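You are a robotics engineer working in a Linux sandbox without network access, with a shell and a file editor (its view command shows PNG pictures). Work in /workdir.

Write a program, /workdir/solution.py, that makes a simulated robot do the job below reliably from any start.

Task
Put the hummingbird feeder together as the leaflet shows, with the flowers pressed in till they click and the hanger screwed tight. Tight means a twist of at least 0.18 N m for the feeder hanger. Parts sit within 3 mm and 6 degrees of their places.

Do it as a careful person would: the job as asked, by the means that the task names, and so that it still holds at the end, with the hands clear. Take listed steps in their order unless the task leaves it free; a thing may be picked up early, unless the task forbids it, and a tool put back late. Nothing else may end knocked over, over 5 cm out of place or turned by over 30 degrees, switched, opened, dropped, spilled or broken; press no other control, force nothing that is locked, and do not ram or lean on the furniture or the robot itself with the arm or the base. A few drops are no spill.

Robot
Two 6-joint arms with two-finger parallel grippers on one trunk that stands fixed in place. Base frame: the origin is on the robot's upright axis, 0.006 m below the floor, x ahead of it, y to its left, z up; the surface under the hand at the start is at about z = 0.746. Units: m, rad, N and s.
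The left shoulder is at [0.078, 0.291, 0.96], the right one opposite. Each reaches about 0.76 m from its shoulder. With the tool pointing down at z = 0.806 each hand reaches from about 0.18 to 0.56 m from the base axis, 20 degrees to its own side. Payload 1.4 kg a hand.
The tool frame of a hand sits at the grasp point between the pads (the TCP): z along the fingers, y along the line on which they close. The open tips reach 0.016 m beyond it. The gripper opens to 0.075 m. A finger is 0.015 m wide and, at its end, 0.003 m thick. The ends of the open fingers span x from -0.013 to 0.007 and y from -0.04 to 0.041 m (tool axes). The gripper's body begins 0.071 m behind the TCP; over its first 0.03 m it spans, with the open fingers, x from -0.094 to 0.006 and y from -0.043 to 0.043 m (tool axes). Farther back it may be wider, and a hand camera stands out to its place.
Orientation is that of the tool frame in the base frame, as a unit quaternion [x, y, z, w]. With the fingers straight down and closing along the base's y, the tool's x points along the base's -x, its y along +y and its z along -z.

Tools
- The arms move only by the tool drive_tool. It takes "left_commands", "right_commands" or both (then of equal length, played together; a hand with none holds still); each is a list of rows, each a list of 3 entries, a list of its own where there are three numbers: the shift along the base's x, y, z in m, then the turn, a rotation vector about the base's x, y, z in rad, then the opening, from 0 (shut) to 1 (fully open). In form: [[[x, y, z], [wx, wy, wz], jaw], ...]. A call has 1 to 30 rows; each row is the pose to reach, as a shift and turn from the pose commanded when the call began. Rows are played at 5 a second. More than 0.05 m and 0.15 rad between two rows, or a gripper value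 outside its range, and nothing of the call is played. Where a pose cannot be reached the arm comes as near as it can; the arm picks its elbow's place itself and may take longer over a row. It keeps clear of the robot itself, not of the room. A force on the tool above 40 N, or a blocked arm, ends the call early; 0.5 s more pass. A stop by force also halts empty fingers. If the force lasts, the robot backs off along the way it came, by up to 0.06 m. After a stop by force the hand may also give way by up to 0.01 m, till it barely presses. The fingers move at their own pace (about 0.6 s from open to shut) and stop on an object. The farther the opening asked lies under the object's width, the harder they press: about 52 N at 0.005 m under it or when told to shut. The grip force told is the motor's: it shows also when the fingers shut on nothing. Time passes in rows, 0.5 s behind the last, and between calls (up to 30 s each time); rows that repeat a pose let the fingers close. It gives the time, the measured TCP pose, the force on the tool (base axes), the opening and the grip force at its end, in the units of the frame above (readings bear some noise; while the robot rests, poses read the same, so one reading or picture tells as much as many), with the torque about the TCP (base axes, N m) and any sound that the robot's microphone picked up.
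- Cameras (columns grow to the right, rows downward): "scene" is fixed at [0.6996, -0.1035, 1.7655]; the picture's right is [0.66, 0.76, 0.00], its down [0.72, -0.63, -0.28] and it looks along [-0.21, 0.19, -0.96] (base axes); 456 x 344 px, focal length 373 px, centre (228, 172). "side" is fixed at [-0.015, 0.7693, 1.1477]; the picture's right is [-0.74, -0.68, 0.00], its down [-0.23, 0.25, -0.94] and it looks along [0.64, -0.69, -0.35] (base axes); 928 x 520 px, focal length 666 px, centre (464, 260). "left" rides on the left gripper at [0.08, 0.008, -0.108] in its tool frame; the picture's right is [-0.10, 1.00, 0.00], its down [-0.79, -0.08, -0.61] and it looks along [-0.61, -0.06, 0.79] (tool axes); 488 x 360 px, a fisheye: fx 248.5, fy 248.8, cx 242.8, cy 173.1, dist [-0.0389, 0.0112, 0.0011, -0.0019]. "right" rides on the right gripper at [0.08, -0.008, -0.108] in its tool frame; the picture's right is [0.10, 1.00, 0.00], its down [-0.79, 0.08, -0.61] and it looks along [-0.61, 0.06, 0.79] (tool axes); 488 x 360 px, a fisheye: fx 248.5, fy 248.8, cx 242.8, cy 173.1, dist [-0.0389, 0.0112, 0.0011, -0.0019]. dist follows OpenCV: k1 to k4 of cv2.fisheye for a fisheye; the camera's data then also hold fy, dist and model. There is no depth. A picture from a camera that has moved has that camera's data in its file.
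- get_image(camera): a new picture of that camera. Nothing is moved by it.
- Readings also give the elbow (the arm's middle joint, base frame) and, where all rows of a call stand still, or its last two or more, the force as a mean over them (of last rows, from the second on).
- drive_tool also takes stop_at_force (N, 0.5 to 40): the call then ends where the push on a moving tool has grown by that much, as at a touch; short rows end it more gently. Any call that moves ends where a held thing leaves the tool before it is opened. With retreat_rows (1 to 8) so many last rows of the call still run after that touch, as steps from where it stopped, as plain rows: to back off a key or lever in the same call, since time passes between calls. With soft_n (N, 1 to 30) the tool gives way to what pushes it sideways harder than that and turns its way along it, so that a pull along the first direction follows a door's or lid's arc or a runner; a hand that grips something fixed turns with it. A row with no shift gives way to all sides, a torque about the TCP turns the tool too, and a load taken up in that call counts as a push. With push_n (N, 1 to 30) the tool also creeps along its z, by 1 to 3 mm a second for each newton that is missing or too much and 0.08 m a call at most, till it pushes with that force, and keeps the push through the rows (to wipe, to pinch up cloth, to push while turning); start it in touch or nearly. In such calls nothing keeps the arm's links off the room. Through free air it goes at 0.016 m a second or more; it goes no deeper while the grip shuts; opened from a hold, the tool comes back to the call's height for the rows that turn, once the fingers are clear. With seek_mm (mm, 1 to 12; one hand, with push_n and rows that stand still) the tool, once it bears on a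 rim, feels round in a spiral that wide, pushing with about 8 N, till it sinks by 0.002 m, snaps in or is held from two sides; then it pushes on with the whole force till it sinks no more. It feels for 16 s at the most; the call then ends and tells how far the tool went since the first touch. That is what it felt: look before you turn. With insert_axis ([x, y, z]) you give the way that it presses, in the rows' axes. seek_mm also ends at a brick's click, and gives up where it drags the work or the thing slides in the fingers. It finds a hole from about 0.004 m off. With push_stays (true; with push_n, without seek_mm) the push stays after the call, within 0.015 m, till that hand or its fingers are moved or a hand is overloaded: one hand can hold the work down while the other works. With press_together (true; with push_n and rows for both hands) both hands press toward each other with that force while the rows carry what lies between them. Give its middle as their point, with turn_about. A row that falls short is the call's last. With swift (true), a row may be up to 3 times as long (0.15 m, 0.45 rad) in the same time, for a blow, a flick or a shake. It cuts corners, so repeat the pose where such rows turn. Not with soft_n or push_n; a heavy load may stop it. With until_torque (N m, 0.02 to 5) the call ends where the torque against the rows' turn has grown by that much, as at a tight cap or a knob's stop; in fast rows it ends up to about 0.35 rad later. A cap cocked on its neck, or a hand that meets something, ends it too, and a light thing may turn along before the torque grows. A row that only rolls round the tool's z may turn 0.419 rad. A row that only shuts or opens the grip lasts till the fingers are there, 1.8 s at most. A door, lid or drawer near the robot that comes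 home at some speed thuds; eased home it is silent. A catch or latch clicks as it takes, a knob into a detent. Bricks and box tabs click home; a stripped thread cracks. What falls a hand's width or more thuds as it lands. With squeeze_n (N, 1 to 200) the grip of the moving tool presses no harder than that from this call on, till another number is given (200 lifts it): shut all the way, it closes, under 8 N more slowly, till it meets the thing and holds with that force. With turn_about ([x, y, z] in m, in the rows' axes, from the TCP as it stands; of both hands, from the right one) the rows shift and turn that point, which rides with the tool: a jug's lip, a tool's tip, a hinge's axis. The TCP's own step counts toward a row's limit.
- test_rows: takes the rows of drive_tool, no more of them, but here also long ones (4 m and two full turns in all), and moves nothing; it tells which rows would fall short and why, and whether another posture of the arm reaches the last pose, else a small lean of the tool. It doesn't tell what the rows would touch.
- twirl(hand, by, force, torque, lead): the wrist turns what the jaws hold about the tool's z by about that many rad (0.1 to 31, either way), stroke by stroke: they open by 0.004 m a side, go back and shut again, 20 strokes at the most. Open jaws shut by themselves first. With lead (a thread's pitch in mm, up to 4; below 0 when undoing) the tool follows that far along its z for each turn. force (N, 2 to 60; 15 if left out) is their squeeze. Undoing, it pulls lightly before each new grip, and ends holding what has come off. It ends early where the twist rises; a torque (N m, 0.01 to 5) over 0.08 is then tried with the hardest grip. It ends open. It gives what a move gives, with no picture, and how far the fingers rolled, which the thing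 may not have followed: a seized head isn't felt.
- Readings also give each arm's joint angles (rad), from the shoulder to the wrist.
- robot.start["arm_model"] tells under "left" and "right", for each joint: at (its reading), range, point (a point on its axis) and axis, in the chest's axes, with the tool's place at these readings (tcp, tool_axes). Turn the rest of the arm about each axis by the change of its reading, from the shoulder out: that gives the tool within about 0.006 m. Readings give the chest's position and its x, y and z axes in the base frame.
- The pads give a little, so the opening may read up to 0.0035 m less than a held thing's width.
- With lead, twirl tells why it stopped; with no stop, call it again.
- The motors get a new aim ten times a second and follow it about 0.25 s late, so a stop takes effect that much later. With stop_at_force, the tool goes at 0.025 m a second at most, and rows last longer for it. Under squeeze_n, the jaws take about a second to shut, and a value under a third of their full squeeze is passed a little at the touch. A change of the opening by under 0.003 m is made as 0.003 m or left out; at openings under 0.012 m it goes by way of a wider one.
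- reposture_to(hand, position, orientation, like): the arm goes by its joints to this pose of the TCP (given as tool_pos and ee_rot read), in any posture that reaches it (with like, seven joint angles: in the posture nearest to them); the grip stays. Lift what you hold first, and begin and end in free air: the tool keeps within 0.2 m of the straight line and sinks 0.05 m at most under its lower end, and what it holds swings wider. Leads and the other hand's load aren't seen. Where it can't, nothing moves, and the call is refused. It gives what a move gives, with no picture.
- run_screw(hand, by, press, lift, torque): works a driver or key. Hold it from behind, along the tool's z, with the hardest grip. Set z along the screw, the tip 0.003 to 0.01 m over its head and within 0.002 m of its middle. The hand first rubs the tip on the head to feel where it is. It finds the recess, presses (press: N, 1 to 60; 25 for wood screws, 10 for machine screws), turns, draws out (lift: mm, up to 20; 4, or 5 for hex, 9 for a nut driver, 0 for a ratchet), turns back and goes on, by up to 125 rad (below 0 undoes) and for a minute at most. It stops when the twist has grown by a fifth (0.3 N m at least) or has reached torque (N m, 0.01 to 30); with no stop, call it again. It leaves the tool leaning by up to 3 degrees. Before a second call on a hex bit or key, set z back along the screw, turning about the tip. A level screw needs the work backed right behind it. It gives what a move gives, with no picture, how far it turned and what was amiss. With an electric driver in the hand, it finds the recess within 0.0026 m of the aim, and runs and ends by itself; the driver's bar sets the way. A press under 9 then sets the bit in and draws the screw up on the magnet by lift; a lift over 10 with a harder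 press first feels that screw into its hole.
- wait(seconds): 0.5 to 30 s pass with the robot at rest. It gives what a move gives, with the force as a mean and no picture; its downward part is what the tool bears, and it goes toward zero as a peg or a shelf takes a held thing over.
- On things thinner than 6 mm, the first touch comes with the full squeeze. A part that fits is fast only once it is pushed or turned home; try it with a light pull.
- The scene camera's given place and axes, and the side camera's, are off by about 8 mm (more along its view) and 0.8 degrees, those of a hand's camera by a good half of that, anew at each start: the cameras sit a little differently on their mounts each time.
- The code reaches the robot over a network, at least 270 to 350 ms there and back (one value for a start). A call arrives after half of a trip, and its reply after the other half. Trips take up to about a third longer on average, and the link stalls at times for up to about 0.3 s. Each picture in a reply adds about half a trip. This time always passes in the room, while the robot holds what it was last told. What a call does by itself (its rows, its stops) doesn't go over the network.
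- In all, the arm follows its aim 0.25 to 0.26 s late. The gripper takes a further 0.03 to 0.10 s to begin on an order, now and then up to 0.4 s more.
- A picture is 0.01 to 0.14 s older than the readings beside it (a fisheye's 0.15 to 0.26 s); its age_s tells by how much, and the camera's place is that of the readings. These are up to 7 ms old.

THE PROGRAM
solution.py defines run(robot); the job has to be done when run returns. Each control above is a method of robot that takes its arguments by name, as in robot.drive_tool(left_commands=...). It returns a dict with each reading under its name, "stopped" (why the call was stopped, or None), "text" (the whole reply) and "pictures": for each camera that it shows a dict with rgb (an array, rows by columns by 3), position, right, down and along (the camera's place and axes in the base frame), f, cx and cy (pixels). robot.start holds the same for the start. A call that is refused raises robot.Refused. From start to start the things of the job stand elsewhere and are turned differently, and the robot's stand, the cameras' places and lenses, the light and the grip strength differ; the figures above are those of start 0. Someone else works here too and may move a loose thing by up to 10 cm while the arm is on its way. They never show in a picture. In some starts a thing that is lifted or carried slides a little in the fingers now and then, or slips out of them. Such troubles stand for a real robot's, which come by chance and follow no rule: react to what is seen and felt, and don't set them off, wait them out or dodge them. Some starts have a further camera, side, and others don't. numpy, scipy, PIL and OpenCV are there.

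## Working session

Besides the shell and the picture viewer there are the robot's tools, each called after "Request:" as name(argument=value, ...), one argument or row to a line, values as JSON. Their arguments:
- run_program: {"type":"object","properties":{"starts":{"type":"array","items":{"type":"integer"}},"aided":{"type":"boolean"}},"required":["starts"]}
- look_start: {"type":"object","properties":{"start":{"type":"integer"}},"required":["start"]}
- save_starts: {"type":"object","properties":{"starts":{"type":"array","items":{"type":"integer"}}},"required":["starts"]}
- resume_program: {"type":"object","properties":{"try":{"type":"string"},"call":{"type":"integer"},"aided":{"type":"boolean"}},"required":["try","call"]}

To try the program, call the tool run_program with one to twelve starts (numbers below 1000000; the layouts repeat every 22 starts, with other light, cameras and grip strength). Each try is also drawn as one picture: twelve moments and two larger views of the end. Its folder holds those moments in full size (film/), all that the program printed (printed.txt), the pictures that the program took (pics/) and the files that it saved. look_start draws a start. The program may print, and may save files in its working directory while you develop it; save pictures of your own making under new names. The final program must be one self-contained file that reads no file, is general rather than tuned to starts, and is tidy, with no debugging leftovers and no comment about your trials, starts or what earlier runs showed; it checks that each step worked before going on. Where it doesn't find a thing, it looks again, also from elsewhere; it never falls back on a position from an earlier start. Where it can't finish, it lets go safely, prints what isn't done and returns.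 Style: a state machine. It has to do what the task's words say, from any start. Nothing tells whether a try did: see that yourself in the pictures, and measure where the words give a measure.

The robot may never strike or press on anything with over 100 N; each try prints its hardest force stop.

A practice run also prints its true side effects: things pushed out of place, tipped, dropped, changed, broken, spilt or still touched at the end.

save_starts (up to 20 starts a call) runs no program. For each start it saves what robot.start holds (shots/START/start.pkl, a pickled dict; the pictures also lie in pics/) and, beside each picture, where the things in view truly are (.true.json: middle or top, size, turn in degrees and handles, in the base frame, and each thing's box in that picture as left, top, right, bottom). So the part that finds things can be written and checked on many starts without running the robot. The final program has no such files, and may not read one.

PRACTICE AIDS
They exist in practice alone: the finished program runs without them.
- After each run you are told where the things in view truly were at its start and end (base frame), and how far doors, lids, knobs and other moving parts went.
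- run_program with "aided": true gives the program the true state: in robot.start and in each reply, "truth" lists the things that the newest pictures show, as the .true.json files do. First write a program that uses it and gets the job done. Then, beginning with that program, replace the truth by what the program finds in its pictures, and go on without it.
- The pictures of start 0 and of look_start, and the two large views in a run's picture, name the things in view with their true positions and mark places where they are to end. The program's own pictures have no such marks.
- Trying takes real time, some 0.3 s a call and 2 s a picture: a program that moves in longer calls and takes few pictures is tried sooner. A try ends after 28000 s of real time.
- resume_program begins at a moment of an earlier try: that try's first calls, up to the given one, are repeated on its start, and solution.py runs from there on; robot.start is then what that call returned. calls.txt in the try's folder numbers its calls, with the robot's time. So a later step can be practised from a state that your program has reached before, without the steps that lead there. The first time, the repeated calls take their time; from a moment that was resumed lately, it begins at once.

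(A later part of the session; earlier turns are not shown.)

```bash
cd /workdir; wc -l src/*; cat src/i_job.py
```

```text
   183 src/a_geometry.py
   121 src/b_picture.py
   264 src/c_shapes.py
   120 src/d_fit.py
   487 src/e_world.py
    52 src/f_relief.py
   236 src/f_scout.py
   212 src/g_plan.py
   280 src/h_rig.py
   599 src/i_job.py
  2554 total
# ---------------------------------------------------------------------------
# The state machine
# ---------------------------------------------------------------------------
class State(Enum):
    SURVEY = "survey"            # find the large things and calibrate the arms on them
    SEARCH = "search"            # inspect unexplained colour; sweep the table for what is missing
    CHOOSE = "choose"            # take the leaflet's next step
    APPROACH = "approach"        # plan a grasp and look at the part from just above it
    RAKE = "rake"                # draw a part nearer that is too far away to grasp
    GRASP = "grasp"
    CARRY = "carry"              # to the feeder, or to a free spot for a better grasp
    SET_DOWN = "set_down"
    INSERT = "insert"            # over the rod, into a port or onto the stud
    PRESS = "press"              # push the flower in the fingers down till it clicks
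    RELEASE = "release"
    VERIFY = "verify"            # see that the part sits in its place
    REGRIP = "regrip"            # take hold of a flower that stands in its port and has not clicked
    SCREW = "screw"              # the hanger, by one stroke
    CHECK = "check"              # look the finished feeder over
    RECOVER = "recover"
    GIVE_UP = "give_up"
    DONE = "done"


# Heights (mm) over its seat: where a part's foot meets a rim on its way down, and where that way ends.
DESCENTS = {COVER: (58, 46, -1), FLOWER: (10.7, 4), GUARD: (27, 15, -1), HANGER: (11, 4)}
# Places that together cover the table: arm, bearing (degrees, outward) and distance.
SWEEP = [(hand, *place) for hand in HANDS for place in
         ((-35, 0.3), (-35, 0.55), (-10, 0.62), (-5, 0.42), (15, 0.6), (10, 0.22), (35, 0.45), (70, 0.32))]
PROUD = 3.5 * MM                 # a flower or the hanger stands so high over its seat before it is driven home
PUSHES = (7, 11, 15, 21, 28)     # N, on a flower
TIGHT = 0.25                     # N m, with a margin over the 0.18 that is asked
HARDEST = 33                     # N, the hardest push
MAX_PRESSES, MAX_SETBACKS, MAX_STEPS = 3, 25, 500


class Job(Rig):
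    """Each state is a method that does one step, checks it and returns the next state."""

    def __init__(self, robot):
        super().__init__(robot)
        self.arms = list(self.world.arms.values())
        self.arm, self.part = self.arms[0], None         # the arm at work, and the part that it works on
        self.pick = self.goal = None                     # the holds in which that is taken and let go
        self.planned, self.proper = None, True           # the pose that the pick is for; False: a mere pinch
        self.dish_place = None                           # where the dish is being moved to
        self.clues, self.inspected, self.swept = [], [], 0
        self.screwed, self.twists = 0.0, [0.0]           # how far the hanger has turned, and against what
        self.setbacks, self.unsure = 0, False            # after a setback the feeder's place is in doubt

    def run(self):
        state = State.SURVEY
        for _ in range(MAX_STEPS):
            if state is State.DONE:
                return
            try:
                state = getattr(self, state.value)()
            except Exception as setback:         # an unforeseen fault is met like any other setback
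                print(f"{state.value}: {setback}")
                self.setbacks, self.unsure = self.setbacks + 1, True
                state = State.RECOVER if self.setbacks < MAX_SETBACKS + 3 * self.holding else State.GIVE_UP
        self.give_up()

    @property
    def dish(self):
        return self.world.one(DISH)

    @property
    def holding(self):
        return self.part in self.world.parts and self.part.holder is self.arm

    def jostled(self, shift, turn):
        """Allows for the feeder having slid (mm) and turned (degrees) under a touch."""
        self.world.loosen(self.dish, spread_of([shift, shift, 0], [0, 0, turn]))
        for cover in (part for part in self.world.all(COVER) if part.holder is self.dish):
            self.world.loosen(cover, spread_of([0.2, 0.2, 0], [0, 0, turn]))

    # -- finding the parts ---------------------------------------------------
    def survey(self):
        world = self.world
        for camera in ("scene", *HANDS):
            if not world.all(RACK):
                self.scout(camera)
        for arm in sorted(self.arms, key=lambda arm: -arm.side * arm.tool[1, 3]):
            self.park(arm)
        self.clues = self.scout("scene").clues()
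        for arm in self.arms:
            marks = [world.middle(part) for part in world.parts if part.shape in (DISH, COVER, RACK)]
            marks = sorted(marks, key=arm.kinematics.distance) or [np.array([0.45, 0.15 * arm.side, world.table])]
            for opening in (45 * MM, FULL_OPENING):
                self.open(arm, opening)
                world.see_fingers(self.picture(arm.name))
            for mark, distance, swing in zip((marks[:2] * 3), (0.32, 0.26, 0.22), (0, -0.3, 0.4)):
                scout = self.view(mark, [arm], distance, swing * arm.side)
                if scout:
                    world.see_fingers(scout.picture)
        return State.SEARCH

    def fresh(self, clues, inspected):
        """The clues that have not been inspected and that no known part accounts for."""
        small = [part for part in self.world.parts if part.shape.extent < 0.05]
        return [clue for clue in clues if all(norm((clue - place)[:2]) > 0.02 for place in inspected)
                and all(norm((clue - self.world.middle(part))[:2]) > part.shape.extent + 6 * MM for part in small)]

    def inspect(self, clue):
        """Looks at a clue, and from other sides too while it stays hidden or unexplained."""
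        self.inspected.append(clue)
        for scout in filter(None, (self.view(clue, self.arms, 0.19, swing) for swing in (0, 0.9, -0.9))):
            hidden = [clue] if self.world.screen(scout.picture, [])(clue[None])[0] else []
            if all(norm((other - clue)[:2]) > 0.05 for other in self.fresh(scout.clues() + hidden, [])):
                break

    def search(self):
        world = self.world
        self.clues = sorted(self.fresh(self.clues, self.inspected), key=lambda clue: norm(clue - self.arm.tool[:3, 3]))
        if self.clues and world.missing():
            self.inspect(self.clues[0])
            return State.SEARCH
        stuck = any(all(part.done for part in world.all(shape)) for shape in [RACK, DISH] + world.unfinished()[:1])
        if self.swept < len(SWEEP) * (2 if stuck else bool(world.missing() and self.part is None)):
            if self.swept % 8 == 0:
                for arm in self.arms:
                    self.park(arm)
                self.clues, self.inspected = self.scout("scene").clues(), []
            hand, bearing, distance = SWEEP[self.swept % len(SWEEP)]
            arm, self.swept = world.arms[hand], self.swept + 1
            place = arm.kinematics.base + distance * rot(EZ * bearing * DEG * arm.side)[:, 0]
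            scout = self.view(np.r_[place[:2], world.table], [arm], 0.28)
            self.clues += scout.clues() if scout else []
            world.fallen.update(shape for shape in world.missing() if shape in SEATS)
            return State.SEARCH
        if stuck:
            return State.GIVE_UP
        self.swept = 0
        return State.CHOOSE

    # -- choosing what to do -------------------------------------------------
    def choose(self):
        world = self.world
        if not world.unfinished():
            return State.CHECK
        scout = self.scout("scene")
        self.clues = self.fresh(scout.clues(), self.inspected)
        if self.unsure and not scout.support(self.dish):
            self.view(world.middle(self.dish), self.arms, 0.3)
        self.unsure = False
        parts = [part for part in world.all(world.unfinished()[0]) if not part.done]
        if self.clues or not parts:
            return State.SEARCH
        self.part = min(parts, key=lambda part: (
            part.holder is None, len(part.failures) // 3, world.rests(part),
            world.reach(world.middle(part)) + 0.1 * tilt_of(world.pose(part))))
        movable = (self.part.holder or world.rests(self.part)) and not any(part.holder for part in world.all(HANGER))
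        self.dish_place = self.better_dish_place() if movable and len(self.dish.failures) < 4 else None
        if self.dish_place is not None:
            self.part = self.dish
        return State.VERIFY if self.part.holder else State.APPROACH

    def better_dish_place(self):
        """A free place where the feeder is much easier to work on, or None."""
        world, relief = self.world, Relief(self.world, 1.5 * MM, self.dish)
        places = np.vstack([world.middle(self.dish)[:2], world.table_places()])
        room, reach = relief.room(places), world.reach(places)
        cost = over(reach, 0.39, 0.03) + over(0.31, reach, 0.03) + over(0.15, room, 0.035)
        cost += sum(over(0.27, (at[:2] - places) @ way[:2], 0.03) for at, way in world.walls())
        cost += over(0.155, places[:, 0] - PLATFORM.corners[:, 0].max(), 0.022)
        cost += over(norm(places - places[0], axis=1), 0.1, 0.3)
        cost[1:][room[1:] < 0.11] = np.inf
        cost[0] += 50 * (not world.rests(self.dish))
        for part in (part for part in world.parts if part.shape in SEATS and not part.done):
            ways = [over(arm.kinematics.distance(places), 0.42, 0.12) for arm in self.arms
                    if arm.kinematics.distance(world.middle(part)) < 0.62]
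            cost += np.min([np.full(len(places), 2.0)] + ways, 0)
            near = norm(places - world.middle(part)[:2], axis=1) < DISH.radius + part.shape.extent + 0.06
            cost += 4 * max(len(part.failures) - 1, 0) * near
        return places[cost.argmin()] if cost.min() < cost[0] - (3 if COVER in world.unfinished() else 6) else None

    def planner(self):
        """A planner for the part that knows the holds in which it can reach its goal."""
        world, shape = self.world, self.part.shape
        planner = Planner(world, self.part)
        if shape is DISH:
            planner.add_goals(planner.holds(DISH.resting(self.dish_place, world.table, 0)))
            return planner
        for holder, point in world.seats(shape):
            at = pose(apply(world.pose(holder), point) + EZ * PROUD)
            if shape is HANGER:          # upright, with room for a half turn clockwise
                for arm in self.arms:
                    yaws = arm.kinematics.bearing(at[:3, 3]) + np.array([90, 45, 0, -45, -90]) * DEG
                    holds = [hold for hold in planner.holds(at, yaws, [0.0]) if hold.arm is arm]
                    planner.add_goals([holds[0].dearer(holds[2].cost)] if len(holds) == len(yaws) else [])
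            else:                        # tipped forward, so that the camera sees under the part
                holds = planner.holds(at, pitches=np.arange(0, 46, 5) * DEG)
                solids, gap = world.solids([self.part]), apply(at, circle(7, DESCENTS[shape][0] + 3, 8))
                for hold in holds:
                    blind = hidden_by(solids, (hold.tool @ hold.arm.mount)[:3, 3], gap).any()
                    room = PLATFORM.distance(apply(hold.tool, gripper_at(FULL_OPENING).points[::3])).min()
                    cramped = shape is FLOWER and room < 0.04        # for pressing it
                    cost = ((hold.pitch - 20 * DEG) / (18 * DEG))**2 + 3 * blind + 2 * cramped
                    planner.add_goals([hold.dearer(cost)])
        return planner

    # -- moving a part -------------------------------------------------------
    def approach(self):
        world, part, planner = self.world, self.part, self.planner()
        self.pick, self.proper = planner.best_pick(), True
        if part is not self.dish and (self.pick is None or self.pick.cost > 5):
            for rough in filter(None, (planner.best_haul(), planner.best_rake())):
                if self.pick is None or rough.cost < self.pick.cost - 1:
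                    self.pick, self.proper = rough, False
        if self.pick is None:
            raise Setback(f"no way to take up the {part.shape.name}")
        self.arm, self.planned = self.pick.arm, world.pose(part)
        self.servos[self.arm].opening = min(self.pick.opening + 14 * MM, FULL_OPENING)
        self.travel(self.arm, moved(self.pick.tool, EZ * HOVER))
        scout = self.scout(self.arm.name)
        if part in world.parts and scout.hides(part):
            raise Setback(f"the {part.shape.name} cannot be seen from here")
        if part not in world.parts or not scout.support(part):
            self.lose(part)
            raise Setback(f"the {part.shape.name} is not where it was")
        change = step_to(self.planned, world.pose(part))
        if (norm(change[:3]) > 6 * MM or angle_between(self.planned[:3, 2], world.pose(part)[:3, 2]) > 10 * DEG
                or not self.clear(self.grasp_pose(), self.pick.opening)):
            return State.APPROACH
        return State.RAKE if self.pick.grip is RAKE_GRIP else State.GRASP

    def clear(self, tool, opening):
        return Relief(self.world, 0, self.part).clearance(tool[None], gripper_at(opening).points)[0] > 0

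    def lose(self, part):
        """Forgets a part's place, and has the search begin there."""
        self.clues, self.inspected = [np.r_[self.world.middle(part)[:2], self.world.table + 0.015]], []
        self.world.fallen.add(part.shape)
        if part.shape is not DISH:
            self.world.remove(part)

    def grasp_pose(self, back=0.0):
        """The planned grasp, carried over to where the part is now seen, and drawn up in the fingers' plane."""
        now, lever = self.world.pose(self.part), EZ * self.pick.grip.height
        turn = turn_onto(self.planned[:3, 2], now[:3, 2])[2] if abs(now[2, 2]) < 0.7 and self.proper else 0.0
        tool = self.pick._replace(point=self.pick.point + apply(now, lever) - apply(self.planned, lever),
                                  yaw=self.pick.yaw + turn).tool
        return moved(tool, back * unit(EZ - tool[2, 1] * tool[:3, 1]))

    def rake(self):
        world, part, arm = self.world, self.part, self.arm
        self.servos[arm].opening = 0.0
        for height in (18 * MM, 9 * MM):
            self.settle(arm, moved(self.grasp_pose(), EZ * height), 2 * MM, 3)
            self.look(arm, part)
        tool, reach = self.grasp_pose(), world.reach(world.middle(part))
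        way = -0.05 * rot(EZ * self.pick.yaw)[:, 0]
        self.glide(arm, tool, 0.003, free=False)
        self.bear_down(arm, 1.2)
        self.glide(arm, moved(tool, way), 0.005, push=1.2, free=False)
        self.bear_down(arm, 0)
< truncated lines 270-301 >
...M

    def take(self, part):
        """The shut fingers have centred the part between them."""
        self.world.attach(part, self.arm)
        self.world.loosen(part, spread_of([0.8, 1.5, 0.8], [1.5, 1.5, 1.5], self.arm.tool[:3, :3]))
        if part.shape is FLOWER:
            part.spin_known = False
            self.world.loosen(part, spread_of([0] * 3, [2, 2, 10], self.world.pose(part)[:3, :3]))

    def carry(self):
        local = self.part.local
        slid = wrap(np.arctan2(-local[0, 2], -local[2, 2]) - self.pick.pitch + self.pick.tilt)
        held = self.pick._replace(pitch=self.pick.pitch + slid * (abs(slid) > 6 * DEG))
        self.goal, final = self.planner().best_release(held)
        if self.goal is None:
            raise Setback(f"no place for the {self.part.shape.name} as it is held")
        return State.INSERT if final and self.part is not self.dish else State.SET_DOWN

    def plumb(self, hold):
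        """The pose of the part in the hand when it has the hold's tilt and place."""
        at = hold.tool @ self.part.local
        at = pose(axes=rot(turn_onto(at[:3, 2], -tool_axes(hold.yaw, hold.tilt)[:, 2])) @ at[:3, :3])
        return moved(at, hold.point - at[:3, 2] * hold.grip.height)

    def watch(self):
        """Scouts from over the goal; the part in the hand may have slid on the way."""
        world, part, arm = self.world, self.part, self.arm
        world.loosen(part, spread_of([0.7, 0.3, 0.7], [1, 3, 1], arm.tool[:3, :3]))
        scout = self.scout(arm.name)
        if not scout.support(part):
            scout.fits.update(self.look(arm, part))
        if not self.grips(part.shape):
            raise Setback(f"the {part.shape.name} has left the fingers")
        return scout

    def set_down(self):
        world, part, arm = self.world, self.part, self.arm

        def lowest(at):              # of the load, and of the fingers once they have opened
            return apply(at, np.vstack([self.load_points(arm), gripper_at(self.pick.opening).points]))[:, 2].min()

        def tool(height):
            at = self.plumb(hold) @ inv(part.local) if self.goal else hold.tool
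            return moved(at, EZ * (world.table + height - lowest(at)))

        hold = self.goal or Planner(world, part).best_drop(
            self.pick, self.pick.point[2] - lowest(self.pick.tool) + 2 * MM, np.inf) or self.pick

        self.travel(arm, tool(0.03))
        self.watch()
        if self.headroom(arm, tool(0)) < -6 * MM:
            raise Setback("the place to set down is taken")
        for gap in (17 * MM, 6 * MM, 0):
            self.glide(arm, tool(gap), 0.004, free=False)
            if self.held_up(arm) > 5 * MM:
                break
        world.attach(part, None)
        self.open(arm, hold.opening)
        self.rise(arm, HOVER)
        at = world.pose(part)
        foot, fall = apply(at, part.shape.points), part.shape.rest_near(at) - tilt_of(at)
        world.put_down(part, turned(at, unit(cross(EZ, at[:3, 2])) * fall, foot[foot[:, 2].argmin()]), 4)
        if not self.scout(arm.name).support(part) and part in world.parts:
            self.view(world.middle(part), self.arms)
        return State.CHOOSE

    # -- putting the feeder together -----------------------------------------
    def insert(self):
        world, part, arm, hold = self.world, self.part, self.arm, self.goal
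        seat = min(world.seats(part.shape), key=lambda seat: norm(apply(world.pose(seat[0]), seat[1]) - hold.point))
        if part.shape is COVER:          # a port over a spoke, as in the leaflet
            spin = inv(world.pose(self.dish)) @ self.plumb(hold)
            hold = hold._replace(yaw=hold.yaw - wrap(np.arctan2(spin[1, 0], spin[0, 0]), 18 * DEG))
        *rims, end = DESCENTS[part.shape]
        top = rims[0] + 5
        self.sounds.clear()

        def tool(height):
            place = apply(world.pose(seat[0]), seat[1]) + EZ * height * MM
            return pose(place, self.plumb(hold)[:3, :3]) @ inv(part.local)

        def shows_feeder(fits):
            return any(fit.good for thing, fit in fits.items() if self.dish in (thing, thing.holder))

        self.travel(arm, tool(top + 20))
        scout = self.watch()
        if seat[0] not in world.parts or not (shows_feeder(scout.fits) or shows_feeder(self.look(arm, self.dish))):
            raise Setback("the feeder is not where it was")
        if scout.fits[part].support < 0.35 and len(part.failures) < 4:
            raise Setback(f"the {part.shape.name} has slid in the fingers")
        for _ in range(4):
            for tries in (1, 2, 3):
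                if norm((tool(0) - hold.tool)[:2, 3]) > 0.025:
                    return State.CARRY
                self.settle(arm, tool(top), 1 * MM, tries)
                if tries < 3 and not shows_feeder(self.look(arm, part, self.dish)):
                    raise Setback("the feeder has shifted")
            if self.held_up(arm) > 5 * MM:
                raise Setback(f"something is in the way of the {part.shape.name}")
            if all(self.feel_in(arm, tool(rim)) for rim in rims):
                self.glide(arm, tool(end), free=False)
                if step_to(tool(end), arm.tool)[2] < 3.5 * MM:
                    break
            self.glide(arm, moved(arm.tool, EZ * step_to(arm.tool, tool(top + 4))[2]))
            self.jostled(3, 3)
            world.loosen(part, spread_of([0.7] * 3, [1, 3, 1], arm.tool[:3, :3]))
        else:
            raise Setback(f"the {part.shape.name} does not go in")
        self.jostled(3, 3)
        if part.shape is HANGER:
            self.screwed, self.twists = 0.0, [0.0]
            return State.SCREW
        if part.shape is FLOWER:
            self.glide(arm, moved(arm.tool, EZ * step_to(arm.tool, tool(-0.5))[2]), 0.003, free=False)
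        world.put_in(part, seat, 1.5)
        return State.PRESS if part.shape is FLOWER else State.RELEASE

    def heard_click(self):
        """Whether the flower has been heard to snap in, and not to pop out again."""
        return "snap" in " ".join(self.sounds).split("pop")[-1]

    def press(self):
        arm, flower = self.arm, self.part
        for push in PUSHES[:3 + flower.presses]:
            if not self.heard_click() and self.can_push(arm, arm.tool, push):
                self.bear_down(arm, push)
        self.bear_down(arm, 0)
        flower.presses += 1
        if not self.heard_click():
            flower.failures.append(arm.tool)
        return State.RELEASE

    def release(self):
        self.open(self.arm, self.goal.opening)
        self.rise(self.arm, 0.025 if self.part.shape is FLOWER else HOVER)
        return State.VERIFY

    def seated(self, part, fits):
        """Whether the part has been seen in its place on the feeder."""
        height = SEATS[part.shape] + (PORTS[0, 2] if part.shape is FLOWER else 0)
        return (part in fits and fits[part].good and tilt_of(part.local) < 5 * DEG
                and abs(part.local[2, 3] - height) < (4 if part.shape is HANGER and not part.done else 2.5) * MM)

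    def verify(self):
        world, part = self.world, self.part
        fits = self.look(self.arm, self.dish)
        for swing in (0, 0.8):
            if not self.seated(part, fits):
                scout = self.view(world.middle(part), self.arms, 0.17, swing)
                fits = scout.fits if scout else fits
        if not self.seated(part, fits):
            self.lose(part)
            raise Setback(f"the {part.shape.name} is not in its place")
        part.clicked = part.shape is FLOWER and self.heard_click()
        part.done = part.shape in (COVER, GUARD) or part.clicked or part.presses >= MAX_PRESSES
        self.sounds.clear()
        return State.CHOOSE if part.done else State.REGRIP if part.shape is FLOWER else State.SCREW

    def regrip(self):
        world, flower = self.world, self.part
        holds = Planner(world, flower).holds(moved(world.pose(flower), EZ * PROUD), pitches=np.arange(5, 46, 5) * DEG)
        if not holds:
            raise Setback("no way to take hold of the flower in its port")
        hold = min(holds, key=lambda hold: hold.cost + hold.pitch - 3 * self.can_push(hold.arm, hold.tool, PUSHES[-1])
                   + norm(step_to(hold.arm.tool, hold.tool) * [9, 9, 9, 1, 1, 1]))
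        arm = self.arm = hold.arm
        self.pick = self.goal = hold

        def tool(height):
            return hold._replace(point=apply(world.pose(flower), EZ * (hold.grip.height + height))).tool

        self.servos[arm].opening = hold.opening
        self.travel(arm, tool(0.025))
        for height in (16 * MM, 1 * MM):         # a little high, so that the fingertips keep off the cover
            if not self.seated(flower, self.look(arm, self.dish)):
                raise Setback("the flower is not seen in its port")
            self.settle(arm, tool(height))
        self.shut(arm)
        self.jostled(3, 4)
        if not self.grips(FLOWER):
            raise Setback("the fingers missed the flower")
        return State.PRESS

    def screw(self):
        world, hanger = self.world, self.part
        arm = self.arm = hanger.holder if self.holding else min(
            self.arms, key=lambda arm: arm.kinematics.distance(world.middle(self.dish)) - 0.1 * (arm is self.arm))
        bearing, seat = arm.kinematics.bearing(world.middle(self.dish)), (self.dish, EZ * SEATS[HANGER])

        def tool(angle):
            proud = max(3 * MM - self.screwed / (2 * np.pi) * MM, 0)
            point = apply(world.pose(self.dish), seat[1] + EZ * (proud + GRIPS[HANGER].height))
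            return Hold(point, bearing + angle * DEG, 0.0, 0.0, GRIPS[HANGER]).tool

        def turn(start, end, push, offset=np.eye(4)):
            angles = np.linspace(start, end, int(abs(end - start) / 7) + 2)[1:]
            path = [arm.joints_for(tool(angle) @ offset) for angle in angles]
            self.follow(arm, path + path[-1:], push, free=False)

        angles = [angle for angle in range(90, -91, -10) if self.can_push(arm, tool(angle), HARDEST)]
        if len(angles) < 3:
            raise Setback("no room to turn the hanger")
        first, last = angles[0], angles[-1]
        angle = 90 if self.holding else first
        if not self.holding:
            self.servos[arm].opening = 44 * MM
            if norm(step_to(arm.tool, tool(angle)) * [1, 1, 1, 0.05, 0.05, 0.05]) > 0.015:
                self.travel(arm, moved(tool(angle), EZ * 0.08))
                self.look(arm, self.dish)
            self.settle(arm, tool(angle), 1.5 * MM)
            self.shut(arm)
            if not self.grips(HANGER):
                raise Setback("the fingers missed the hanger")
        grip = inv(arm.tool) @ world.pose(hanger)
        offset = pose(-apply(grip, EZ * GRIPS[HANGER].height) * [1, 0, 0])
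        world.put_in(hanger, seat, 1.5)

        # Once the thread has caught, a firm push keeps the dish from turning along.
        push = 9 if self.screwed < 2.5 * np.pi else 28 if self.screwed < 8.5 * np.pi else HARDEST
        self.bear_down(arm, push)
        while angle > last and not hanger.done:
            step = min(60 if push < 20 else 30 if self.twists[-1] < TIGHT / 2 else 12, angle - last)
            turn(angle, angle - step, push, offset)
            angle, self.screwed = angle - step, self.screwed + step * DEG
            self.twists.append(arm.moment[2])
            hanger.done = sum(twist > TIGHT for twist in self.twists[-4:]) >= 2
        self.bear_down(arm, 0)
        self.open(arm, 44 * MM)
        self.jostled(4, 10)
        self.dish.spin_known = False
        if hanger.done:
            self.rise(arm, 0.09)
            return State.CHOOSE
        if self.screwed > 16 * np.pi:
            raise Setback("the hanger does not come tight")
        turn(angle, first, 0)
        self.look(arm, self.dish)
        return State.SCREW

    def check(self):
        world = self.world
        unseen = [part for part in world.parts if part.done]
        for swing in (0, 0.9, -0.9):
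            scout = self.view(world.middle(self.dish), self.arms, 0.22, swing) if unseen else None
            unseen = [part for part in unseen if not (scout and self.seated(part, scout.fits))]
        for part in unseen:
            part.done = part.clicked     # a flower that has clicked is in, unless its port is seen to be empty
        if world.unfinished():
            raise Setback(f"the {world.unfinished()[0].name} is not seen in its place")
        for arm in self.arms:
            self.park(arm)
        silent = sum(flower.done and not flower.clicked for flower in world.all(FLOWER))
        print(f"Not done: no click was heard from {silent} of the flowers" if silent else "The feeder is put together.")
        return State.DONE

    # -- when things go wrong ------------------------------------------------
    def lift_clear(self):
        headroom = self.headroom(self.arm, self.arm.tool)
        if self.held_up(self.arm) > 3 * MM:
            headroom = min(headroom, 0)
        if headroom < 0.02:
            self.rise(self.arm, min(0.03 - headroom, 0.1))

    def recover(self):
        world, part, arm = self.world, self.part, self.arm
        if part is None:
            return State.SURVEY
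        part.failures.append(self.pick.tool if self.pick else arm.tool)
        self.jostled(2, 2)
        world.forget_spins(self.dish)
        self.bear_down(arm, 0)
        if self.holding and self.grips(part.shape):
            self.lift_clear()
            self.scout("scene")
            self.goal = None
            return State.SET_DOWN
        if self.holding:
            if part is self.dish:
                world.put_down(part, DISH.resting(world.middle(part), world.table, 0, rotvec(world.pose(part))[2]), 10)
            self.lose(part)
        self.open(arm, max(arm.width, GRIPS[part.shape].width + 12 * MM))
        self.lift_clear()
        if part in world.parts:
            scout = self.view(world.middle(part), self.arms, swing=0.5 * (-1)**len(part.failures))
            if scout and part.holder is None and not scout.support(part):
                self.lose(part)
        elif self.clues:
            scout = self.view(self.clues.pop(), [arm], 0.24)
            self.clues = scout.clues() if scout else []
        return State.SEARCH

    def give_up(self):
        """Lowers what is held till it rests on something, lets go and clears the hands."""
        arm = self.arm
        try:
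            if self.holding:
                self.glide(arm, moved(arm.tool, -EZ * max(self.headroom(arm, arm.tool), 0)), free=False)
                self.world.attach(self.part, None)
            self.open(arm, arm.width + 15 * MM)
            self.lift_clear()
            for arm in self.arms:
                self.park(arm)
        except Setback as setback:
            print(f"give_up: {setback}")
        print("Not done: " + ", ".join(shape.name for shape in self.world.unfinished()))
        return State.DONE


def run(robot):
    Job(robot).run()
```

```bash
cd /workdir; cat src/e_world.py
```

```text
# ---------------------------------------------------------------------------
# What is known about the arms, the cameras and the parts (one Kalman filter)
# ---------------------------------------------------------------------------
PLATFORM = Hull(box((-75, 172), (-442, 442), (795, 863)))       # the arms stand on it


def under_platform(points):
    """Which points lie in the gap between the platform and the table."""
    underside = PLATFORM.corners[:, 2].min()
    return (points[:, 2] < underside) & (PLATFORM.distance(points * [1, 1, 0] + EZ * PLATFORM.centre) < 0)


def lever(offset):
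    """Carries a step (shift, turn) from one point to another that lies at the offset."""
    out = np.eye(6)
    out[:3, 3:] = -skew(offset)
    return out


def spread_of(shift, turn, axes=np.eye(3)):
    """Covariance of a step from deviations in mm and degrees along the given axes."""
    both = np.kron(np.eye(2), axes) * np.r_[np.multiply(shift, MM), np.multiply(turn, DEG)]
    return both @ both.T


def slack_of(shape, sight):
    """How far a fit may be off; most along the line of sight, where only the shape's size tells."""
    depth = 0.6 * norm(sight) / shape.extent * min(1, 0.03 / shape.extent)
    return spread_of(shape.slack + EZ * depth, [shape.slack * MM / shape.extent / DEG] * 3, rot(turn_onto(EZ, sight)))


def hidden_by(solids, eye, points):
    """Which points lie behind any of the solids, given as (change into their frame, hulls, margin)."""
    hidden = np.zeros(len(points), bool)
    for into, hulls, margin in solids:
        a, b = apply(into, eye), apply(into, points)
        for hull in hulls:
            hidden |= hull.hides(a, b, margin)
    return hidden


def spins(shape, at, count):
    """Poses turned evenly about the shape's axis, till its look repeats."""
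    if not shape.fold:
        return [at]
    return [at @ pose(axes=rot(EZ * wrap(2 * np.pi * i / count) / shape.fold)) for i in range(count)]


class Arm:
    """One arm's readings, and the model of how its true pose differs from them."""

    # Joint offsets, base shift and lean, sag, play in the joints, camera mount, and
    # steps of the tool that grow as the elbow straightens beyond each of the knees.
    MEAN = np.r_[0, 8, 8, 0, 0, 0,   0, 0, -2, 0, -21,   0.5, 0, 8,   [0] * 30] * 1e-3
    PLAY = np.array([1.2, 0.6, 0.7, 1.5, 2.0, 2.5]) * 1e-3
    KNEES = np.array([0.95, 0.77, 0.62])
    DEVIATION = np.r_[12, 15, 15, 50, 50, 50,   10, 4, 4, 4, 12,   0.5, 1, 5,   PLAY * 1e3,
                      5, 4, 5, 6, 6, 6,   np.kron([0.2, 1, 0.7], [12, 45, 15, 70, 25, 100])] * 1e-3
    OFFSET, BASE, SAG, LOOSE, MOUNT, STRETCH = (
        slice(a, b) for a, b in ((0, 6), (6, 11), (11, 14), (14, 20), (20, 26), (26, 44)))

    def __init__(self, name, start, index):
        self.name, self.index = name, index
        self.kinematics = Kinematics(start, name)
        self.side = np.sign(self.kinematics.base[1])
        self.errors = self.MEAN.copy()
        self.joints, self.backlash = np.array(start[name + "_joint angles"])[Kinematics.USED], 0.0
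        self.read(start)
        self.given_mount = inv(self.reading) @ Picture(name, start["pictures"][name]).given

    def read(self, reply):
        """Takes in new readings and returns how far each joint has turned."""
        name = self.name
        self.reading = pose(reply[name + "_tool_pos"], Rotation.from_quat(reply[name + "_ee_rot"]).as_matrix())
        self.width = reply[name + "_grip_width"]
        self.force = np.array(reply.get(name + "_mean force", reply[name + "_wrist_force"]))
        self.moment = np.array(reply[name + "_moment"])
        turn = np.array(reply[name + "_joint angles"])[Kinematics.USED] - self.joints
        self.joints = self.joints + turn
        self.backlash = np.clip(self.backlash - turn[0], -0.002, 0.002)
        return turn

    @property
    def mount(self):
        return moved(self.given_mount, self.errors[self.MOUNT])

    @property
    def stand(self):
        """The error in the place of the arm's base."""
        base = self.errors[self.BASE]
        return moved(turned(np.eye(4), np.r_[base[3:], 0], self.kinematics.base), base[:3])

    def model(self, reading, joints):
        """The true tool pose for these readings, and its change with each error term."""
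        tool, points, axes = self.kinematics.chain(joints)
        weights = [(1, 15, points[1:3].mean(0)), (2, 10, points[2:4].mean(0)), (3, 4.5, points[4]),
                   (4, 4, apply(tool, [-0.044, 0, -0.16])), (5, 7, apply(tool, [-0.04, 0, -0.09]))]
        load = sum(-w * cross(axes, at - points)[:, 2] * (np.arange(6) <= j) for j, w, at in weights)
        sag = load[:, None] * np.array([[0, 1, 0, 0, 0, 0], [0, 0, 1, 0, 0, 0], [0, 0, 0, 1, 1, 1]]).T
        hang = np.tanh(load / 0.05) * [0, 0, 0, 0.0022, 0.0017, 0.003] + self.backlash * np.eye(6)[0]
        e = self.errors
        true_joints = joints + e[self.OFFSET] + sag @ e[self.SAG] + e[self.LOOSE] + hang
        true = self.stand @ self.kinematics.chain(true_joints)[0] @ inv(tool) @ reading
        by_joint = self.kinematics.jacobian(true_joints)
        by_base = lever(true[:3, 3] - self.kinematics.base)[:, :5]
        by_stretch = np.kron(np.maximum(self.KNEES - joints[2], 0), np.kron(np.eye(2), rot(axes[0] * joints[0])))
        return (moved(true, by_stretch @ e[self.STRETCH]),
                np.hstack([by_joint, by_base, by_joint @ sag, by_joint, np.zeros((6, 6)), by_stretch]))

    @property
    def tool(self):
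        return self.model(self.reading, self.joints)[0]

    def reading_for(self, tool):
        """The reading at which the tool truly has this pose."""
        reading = tool @ inv(self.tool) @ self.reading
        for _ in range(3):
            reading = tool @ inv(self.model(reading, self.kinematics.solve(reading)[0])[0]) @ reading
        return reading

    def joints_for(self, tool):
        return self.kinematics.solve(self.reading_for(tool))[0]

    def posture(self, tools):
        """Rough joint readings for true tool poses, and the least room to any limit."""
        return self.kinematics.solve(inv(self.stand) @ tools, self.errors[self.OFFSET])

    def keeps_apart(self, tool):
        """Whether the hand would stay clear of its own shoulder, of the trunk and of the other, parked arm."""
        kinematics = self.kinematics
        wrist, camera = apply(tool, [kinematics.wrist, self.given_mount[:3, 3]])
        parked = kinematics.base * [1, -1, 1] + EX * 0.17
        return (kinematics.distance(camera) > 0.088 and kinematics.distance(wrist) > 0.125
                and kinematics.bearing(wrist) * self.side > -68 * DEG and norm((wrist - parked)[:2]) > 0.19)

    @lru_cache(maxsize=8)
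    def links(self, joints):
        """Solids round the upper arm, the forearm, the wrist link and its motor."""
        tool, p, _ = self.kinematics.chain(joints + self.errors[self.OFFSET])
        p, wrist = apply(self.stand, p), apply(self.stand @ tool, self.kinematics.wrist)
        motor = wrist + 1.9 * (p[4] - wrist)
        links = (p[1], p[2], 48), (p[2], p[3], 45), (p[3], wrist, 42), (wrist, motor, 34)
        return [Hull(bar(*link)) for link in links]


class Part:
    """A thing; its pose is relative to its holder: the table (None), an arm or another part."""

    def __init__(self, shape, at, index):
        self.shape, self.local, self.index = shape, at, index
        self.holder = None
        self.spin_known = False
        self.proof = 0.0             # the greatest share of its whole outline that a picture has borne out
        self.done = False            # it is home on the feeder
        self.clicked = False
        self.presses = 0
        self.failures = []           # the tool poses with which the work on it has gone wrong

    def rides_on(self, holder):
        return self.holder is holder or (isinstance(self.holder, Part) and self.holder.rides_on(holder))


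class World:
    """Estimates the arms' and cameras' errors, the table's height and the parts' poses."""

    def __init__(self, start):
        self.covariance = np.zeros((0, 0))
        self.arms = {hand: Arm(hand, start, self.grow(Arm.DEVIATION)) for hand in HANDS}
        self.stands = {name: (np.zeros(6), self.grow([0.012] * 3 + [0.012] * 3))
                       for name in start["pictures"] if name not in HANDS}
        self.table, self.table_index = 0.74, self.grow([0.012])
        self.parts = []
        self.slots = [self.grow([0] * 6) for _ in range(18)]
        self.fallen = set()          # kinds of part that may have come to lie in any way

    def grow(self, deviations):
        count = len(self.covariance)
        self.covariance = np.pad(self.covariance, (0, len(deviations)))
        self.covariance[count:, count:] = np.diag(np.square(deviations))
        return np.arange(count, len(self.covariance))

    def blank(self, rows=6):
        return np.zeros((rows, len(self.covariance)))

    def read(self, reply):
        for arm in self.arms.values():
            keep, index = np.exp(-np.abs(arm.read(reply)) / 0.05 - 0.1), arm.index[Arm.LOOSE]
            arm.errors[Arm.LOOSE] *= keep
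            self.covariance[index] *= keep[:, None]
            self.covariance[:, index] *= keep
            self.covariance[index, index] += (1 - keep**2) * Arm.PLAY**2

    def frame(self, thing):
        """The pose of an arm's tool or of a part, and its change with the filter's state."""
        change = self.blank()
        if thing is None:
            return np.eye(4), change
        if isinstance(thing, Arm):
            at, change[:, thing.index] = thing.model(thing.reading, thing.joints)
            return at, change
        return self.carried(thing.holder, thing.local, thing.index)

    def carried(self, holder, local, index):
        base, change = self.frame(holder)
        change = lever(base[:3, :3] @ local[:3, 3]) @ change
        change[:, index] += np.kron(np.eye(2), base[:3, :3])
        return base @ local, change

    def pose(self, thing):
        return self.frame(thing)[0]

    def middle(self, part):
        return apply(self.pose(part), part.shape.middle)

    def aim(self, picture):
        """Gives the picture its camera's true pose; returns that pose's change with the state."""
        if picture.name in self.arms:
            arm = self.arms[picture.name]
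            picture.pose, change = self.carried(arm, arm.mount, arm.index[Arm.MOUNT])
        else:
            error, index = self.stands[picture.name]
            picture.pose, change = moved(picture.given, error), self.blank()
            change[:, index] = np.eye(6)
        return change

    def learn(self, rows, information, pull):
        """Kalman update from evidence, in information form, about rows @ state."""
        shared = self.covariance @ rows.T
        gain = shared @ np.linalg.inv(np.eye(len(rows)) + information @ rows @ shared)
        step = gain @ pull
        self.covariance -= gain @ information @ shared.T
        self.covariance = (self.covariance + self.covariance.T) / 2
        self.table += step[self.table_index[0]]
        for arm in self.arms.values():
            arm.errors += step[arm.index]
        for error, index in self.stands.values():
            error += step[index]
        for part in self.parts:
            part.local = moved(part.local, step[part.index])

    def assume(self, rows, misses, deviations):
        weights = 1 / np.square(deviations)
        self.learn(np.atleast_2d(rows), np.diag(weights), weights * misses)

    def reset(self, part, holder, local, spread):
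        """Forgets all about a part's pose and starts again from this one."""
        part.holder, part.local = holder, local
        self.covariance[part.index] = 0
        self.covariance[:, part.index] = 0
        self.covariance[np.ix_(part.index, part.index)] = spread

    def loosen(self, part, spread):
        """Allows for an unknown step (base axes, about its middle) of the part on its holder."""
        into = (np.kron(np.eye(2), self.pose(part.holder)[:3, :3].T)
                @ lever(self.pose(part)[:3, 3] - self.middle(part)))
        self.covariance[np.ix_(part.index, part.index)] += into @ spread @ into.T

    def all(self, shape):
        return [part for part in self.parts if part.shape is shape]

    def one(self, shape):
        return next(iter(self.all(shape)), None)

    def riders(self, holder):
        """All that an arm or a part carries, large things first."""
        return [part for shape in COUNTS for part in self.all(shape) if part.rides_on(holder)]

    def missing(self):
        return [shape for shape in COUNTS if len(self.all(shape)) < COUNTS[shape]]

    def unfinished(self):
        """The shapes that are not all home yet, in the leaflet's order."""
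        return [shape for shape in SEATS if sum(part.done for part in self.all(shape)) < COUNTS[shape]]

    def forget_spins(self, holder):
        """Allows for a part, and all that rides on it, having turned by any angle."""
        for part in [holder] + self.riders(holder):
            part.spin_known = False

    def add(self, shape):
        free = [slot for slot in self.slots if all(slot is not part.index for part in self.parts)]
        self.parts.append(Part(shape, np.eye(4), free[0] if free else self.grow([0] * 6)))
        return self.parts[-1]

    def remove(self, lost):
        self.parts = [part for part in self.parts if part is not lost and not part.rides_on(lost)]

    def reach(self, places):
        """How far places are from the nearer arm."""
        return np.min([arm.kinematics.distance(places) for arm in self.arms.values()], 0)

    def seats(self, shape):
        """The free places on the feeder for this kind of part: (holder, point in the holder's frame)."""
        dish, cover = self.one(DISH), self.one(COVER)
        if shape is FLOWER:
            seats = [(cover, port + EZ * SEATS[shape]) for port in PORTS] if cover and cover.done else []
        else:
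            seats = [(dish, EZ * SEATS[shape])] if dish else []
        return [(holder, point) for holder, point in seats if not any(
            part.holder is holder and norm(part.local[:3, 3] - point) < 0.02 for part in self.all(shape))]

    def put_in(self, part, seat, doubt):
        """Starts again from a seat on the feeder, with a height that is known to so many mm."""
        self.reset(part, seat[0], pose(seat[1]), spread_of([0.5, 0.5, doubt], [doubt, doubt, 10]))
        part.spin_known = False

    def bench(self):
        """The bench's frame: at the rack, with x along it and y away from the robot."""
        at = self.pose(self.one(RACK))
        away = np.arctan2(at[1, 3], at[0, 3])
        heading = away + wrap(np.arctan2(at[1, 1], at[0, 1]) - away, np.pi)
        return pose(at[:3, 3], rot(EZ * (heading - np.pi / 2)))

    def on_bench(self, places, inset):
        bench = self.bench()
        local = (places[..., :2] - bench[:2, 3]) @ bench[:2, :2]
        return ((local > BENCH_TOP[0] + inset) & (local < BENCH_TOP[1] - inset)).all(-1)

    def table_places(self):
        """A grid of places within reach and well inside the bench's edges."""
        places = np.mgrid[-0.2:0.8:0.01, -1:1:0.01].reshape(2, -1).T
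        return places[self.on_bench(places, 0.1) & (self.reach(places) < 0.65)]

    def walls(self):
        """A point on each wall and the way into it; without the rack, the robot keeps to its own width."""
        if self.all(RACK):
            return [(apply(self.bench(), EX * WALL), self.bench()[:3, 0])]
        return [(side * EY * PLATFORM.corners[:, 1].max(), side * EY) for side in (1, -1)]

    def put_down(self, part, at, doubt):
        """Starts again from a pose that is known to so many mm."""
        self.reset(part, None, at, spread_of([doubt] * 3, [10] * 3))
        part.spin_known = part.shape in (RACK, LEAFLET) or (part.shape is HANGER and tilt_of(at) > 1)
        if self.rests(part):
            self.settle(part)
        else:
            self.assume(self.frame(part)[1][2], 0.0, [6 * MM])

    def rests(self, part):
        """Whether the part lies on the table alone, and leans on nothing else."""
        at, shape = self.pose(part), part.shape
        doubt = np.sqrt(self.covariance[self.table_index[0], self.table_index[0]])
        on_edge = shape is HANGER and abs(at[2, 0]) > 0.3        # propped up by its own eye
        return (apply(at, shape.points)[:, 2].min() < self.table + 5 * MM + 2 * doubt and not on_edge
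                and abs(shape.rest_near(at) - tilt_of(at)) < {DISH: 3, COVER: 4}.get(shape, 6) * DEG)

    def settle(self, part):
        """Uses that the part rests on the table."""
        for _ in range(2):
            at, change = self.frame(part)
            tilt = part.shape.rest_near(at)
            up = EZ * np.cos(tilt) + unit(at[2, :3] * [part.shape is not HANGER, 1, 0]) * np.sin(tilt)
            rows, misses = change[3:5], turn_onto(at[:3, :3] @ up, EZ)[:2]
            if np.sin(tilt) > 0.1 and part.shape is not HANGER:      # free to roll
                hinge = unit(cross(EZ, at[:3, 2]))[None, :2]
                rows, misses = hinge @ rows, hinge @ misses
            self.assume(rows, misses, np.full(len(rows), 0.015 if np.sin(tilt) > 0.1 else 0.001))
            at, change = self.frame(part)
            change[2, self.table_index] -= 1
            self.assume(change[2], self.table - (part.shape.points @ up).min() - at[2, 3], [0.3 * MM])

    def attach(self, part, holder):
        """From now on the part moves with this holder."""
        at, change = self.frame(part)
        base, base_change = self.frame(holder)
        transfer = np.eye(len(self.covariance))
        transfer[part.index] = (np.kron(np.eye(2), base[:3, :3].T)
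                                @ (change - lever(at[:3, 3] - base[:3, 3]) @ base_change))
        self.covariance = transfer @ self.covariance @ transfer.T
        part.holder, part.local = holder, inv(base) @ at

    def solids(self, without):
        return [(inv(self.pose(part)), part.shape.screens, 0.5 * MM) for part in self.parts if part not in without]

    def screen(self, picture, subjects):
        """A test of which points the robot and the other things hide from the camera."""
        solids = self.solids(subjects) + [(np.eye(4), [PLATFORM], 0)]
        for arm in self.arms.values():
            own, into = arm.name == picture.name, inv(arm.tool)
            if arm not in subjects:
                held = any(part.holder is arm for part in self.parts if part in subjects)
                gripper = gripper_at(arm.width + (6 * MM if held else 0))
                solids.append((into, gripper.hulls[:-2] if own else gripper.hulls, (1 if own else 2) * MM))
            if not own:
                solids.append((np.eye(4), arm.links(tuple(arm.joints.round(2))), 0))
        return partial(hidden_by, solids, picture.pose[:3, 3])

    def relative(self, picture, thing, middle):
        """A thing's pose, and how its place before the camera changes with the state."""
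        camera = self.aim(picture)
        at, change = self.frame(thing)
        middle = apply(at, middle)
        return at, lever(middle - at[:3, 3]) @ change - lever(middle - picture.pose[:3, 3]) @ camera

    def match(self, picture, part, extra=0.0):
        """Fits a part to the picture, without learning from it yet."""
        shape = part.shape
        at, rows = self.relative(picture, part, shape.middle)
        spread = rows @ self.covariance @ rows.T + 0.3 * slack_of(shape, (at - picture.pose)[:3, 3]) + extra
        hidden = self.screen(picture, [part])
        fits = [Fit(picture, shape, at, spread, hidden)]
        if self.may_spin(part, fits[0]):
            others = spins(shape, at, {DISH: 12, COVER: 8}.get(shape, 4))[1:]
            fits += [Fit(picture, shape, spun, spread, hidden) for spun in others]
        return Fit.best(fits, 4)

    def may_spin(self, part, fit):
        """Whether the part's turn is an open question; a mere glimpse must not turn all that it carries."""
        return not part.spin_known and (fit.share > 0.5 or not self.riders(part))

    def accept(self, part, fit):
        if part.shape is DISH:       # a new guess at its turn says little about the turn of what it carries
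            for rider in (rider for rider in self.parts if rider.holder is part):
                rider.local = inv(fit.start) @ self.pose(rider)
        part.local, part.proof = inv(self.pose(part.holder)) @ fit.start, max(part.proof, fit.proof)
        _, rows = self.relative(fit.picture, part, part.shape.middle)
        slack = slack_of(part.shape, (fit.pose - fit.picture.pose)[:3, 3])
        trust = np.linalg.inv(np.eye(6) + fit.information @ slack)
        self.learn(rows, trust @ fit.information, trust @ fit.pull)
        self.aim(fit.picture)
        if self.may_spin(part, fit):
            steady = not isinstance(part.holder, Part) or part.holder.spin_known
            part.spin_known = steady and len(fit.trace) > 35 and fit.share > 0.5 and fit.picture.name in HANDS
            self.loosen(part, spread_of([0] * 3, [0, 0, 3 if part.spin_known else 8], self.pose(part)[:3, :3]))

    def see_fingers(self, picture):
        """Finds the camera's place on the gripper from the outline of the fingers."""
        arm = self.arms[picture.name]
        at, rows = self.relative(picture, arm, Gripper.middle)
        fit = Fit(picture, gripper_at(arm.width), at, rows @ self.covariance @ rows.T, self.screen(picture, [arm]))
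        if fit.finish().support > 0.6 and fit.surprise < 30:
            self.learn(rows, fit.information, fit.pull)

    def size(self, picture, part):
        """The part's radius in pixels."""
        return part.shape.radius / norm(self.middle(part) - picture.pose[:3, 3]) * picture.focal[0]

    def follow_flowers(self, picture, cover, lost):
        """Turns the cover to where the picture shows the flowers that hide its ports."""
        angles, at = wrap(np.arange(180) * 2 * DEG), self.pose(cover)
        flowers = [part for part in self.parts if part.holder is cover]
        if not flowers or unit((picture.pose - at)[:3, 3])[2] < 0.4:
            return
        heads = sum(np.abs(wrap(angles - np.arctan2(*flower.local[1::-1, 3]))) < 14 * DEG for flower in flowers)
        ring = apply(at, circle(45, 19, len(angles)))
        px = picture.pixels(ring)
        seen = picture.shows(px) & ~self.screen(picture, flowers)(ring)
        yellow = seen * (2 * sample(picture.mask[YELLOW], px) - 1)
        worth = np.array([yellow @ np.roll(heads, i) for i in range(len(angles))]) - 2 * np.abs(angles)
        misses = np.array([(yellow < 0) @ np.roll(heads, i) for i in range(len(angles))])
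        near = (worth - 1e3 * (np.abs(angles) > 36 * DEG)).argmax()
        best = worth.argmax() if (lost or seen.mean() > 0.85) and misses[near] > misses[worth.argmax()] + 8 else near
        if worth[best] > 7 and misses[0] > misses[best] + 3:
            cover.local = cover.local @ pose(axes=rot(EZ * angles[best]))
            self.loosen(cover, spread_of([0] * 3, [0, 0, 3]))

    def see_in_turn(self, picture, parts):
        fits = {}
        for part in parts:
            fit, lost = self.match(picture, part), not part.spin_known
            if part.shape in (FLOWER, COVER) and not lost and fit.share > 0.5 and fit.support < 0.65:
                part.spin_known = False
                fit = self.match(picture, part)
            if fit.good:
                self.accept(part, fit)
            if fit.good and part.shape is COVER:
                self.follow_flowers(picture, part, lost)
            fits[part] = fit
        return fits

    def agreement(self, picture, parts):
        """How well the picture would bear the parts out, if they were fitted in this order."""
        scratch, parts = deepcopy((self, parts), {id(shape): shape for shape in COUNTS})
        return sum(fit.support**2 for fit in scratch.see_in_turn(picture, parts).values() if fit.good)

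    def see(self, picture):
        """Learns from every part that the picture shows where it is expected; returns the fits."""
        parts = sorted((part for part in self.parts if self.size(picture, part) > 7),
                       key=lambda part: -self.size(picture, part))
        turn = self.aim(picture)[3:]
        if parts and np.trace(turn @ self.covariance @ turn.T) > (1 * DEG)**2:
            # The first fit sets the camera's aim, so that one leads with which the others agree best.
            orders = [[lead] + [part for part in parts if part is not lead] for lead in parts[:5]]
            parts = max(orders, key=partial(self.agreement, picture))
        return self.see_in_turn(picture, parts)
```

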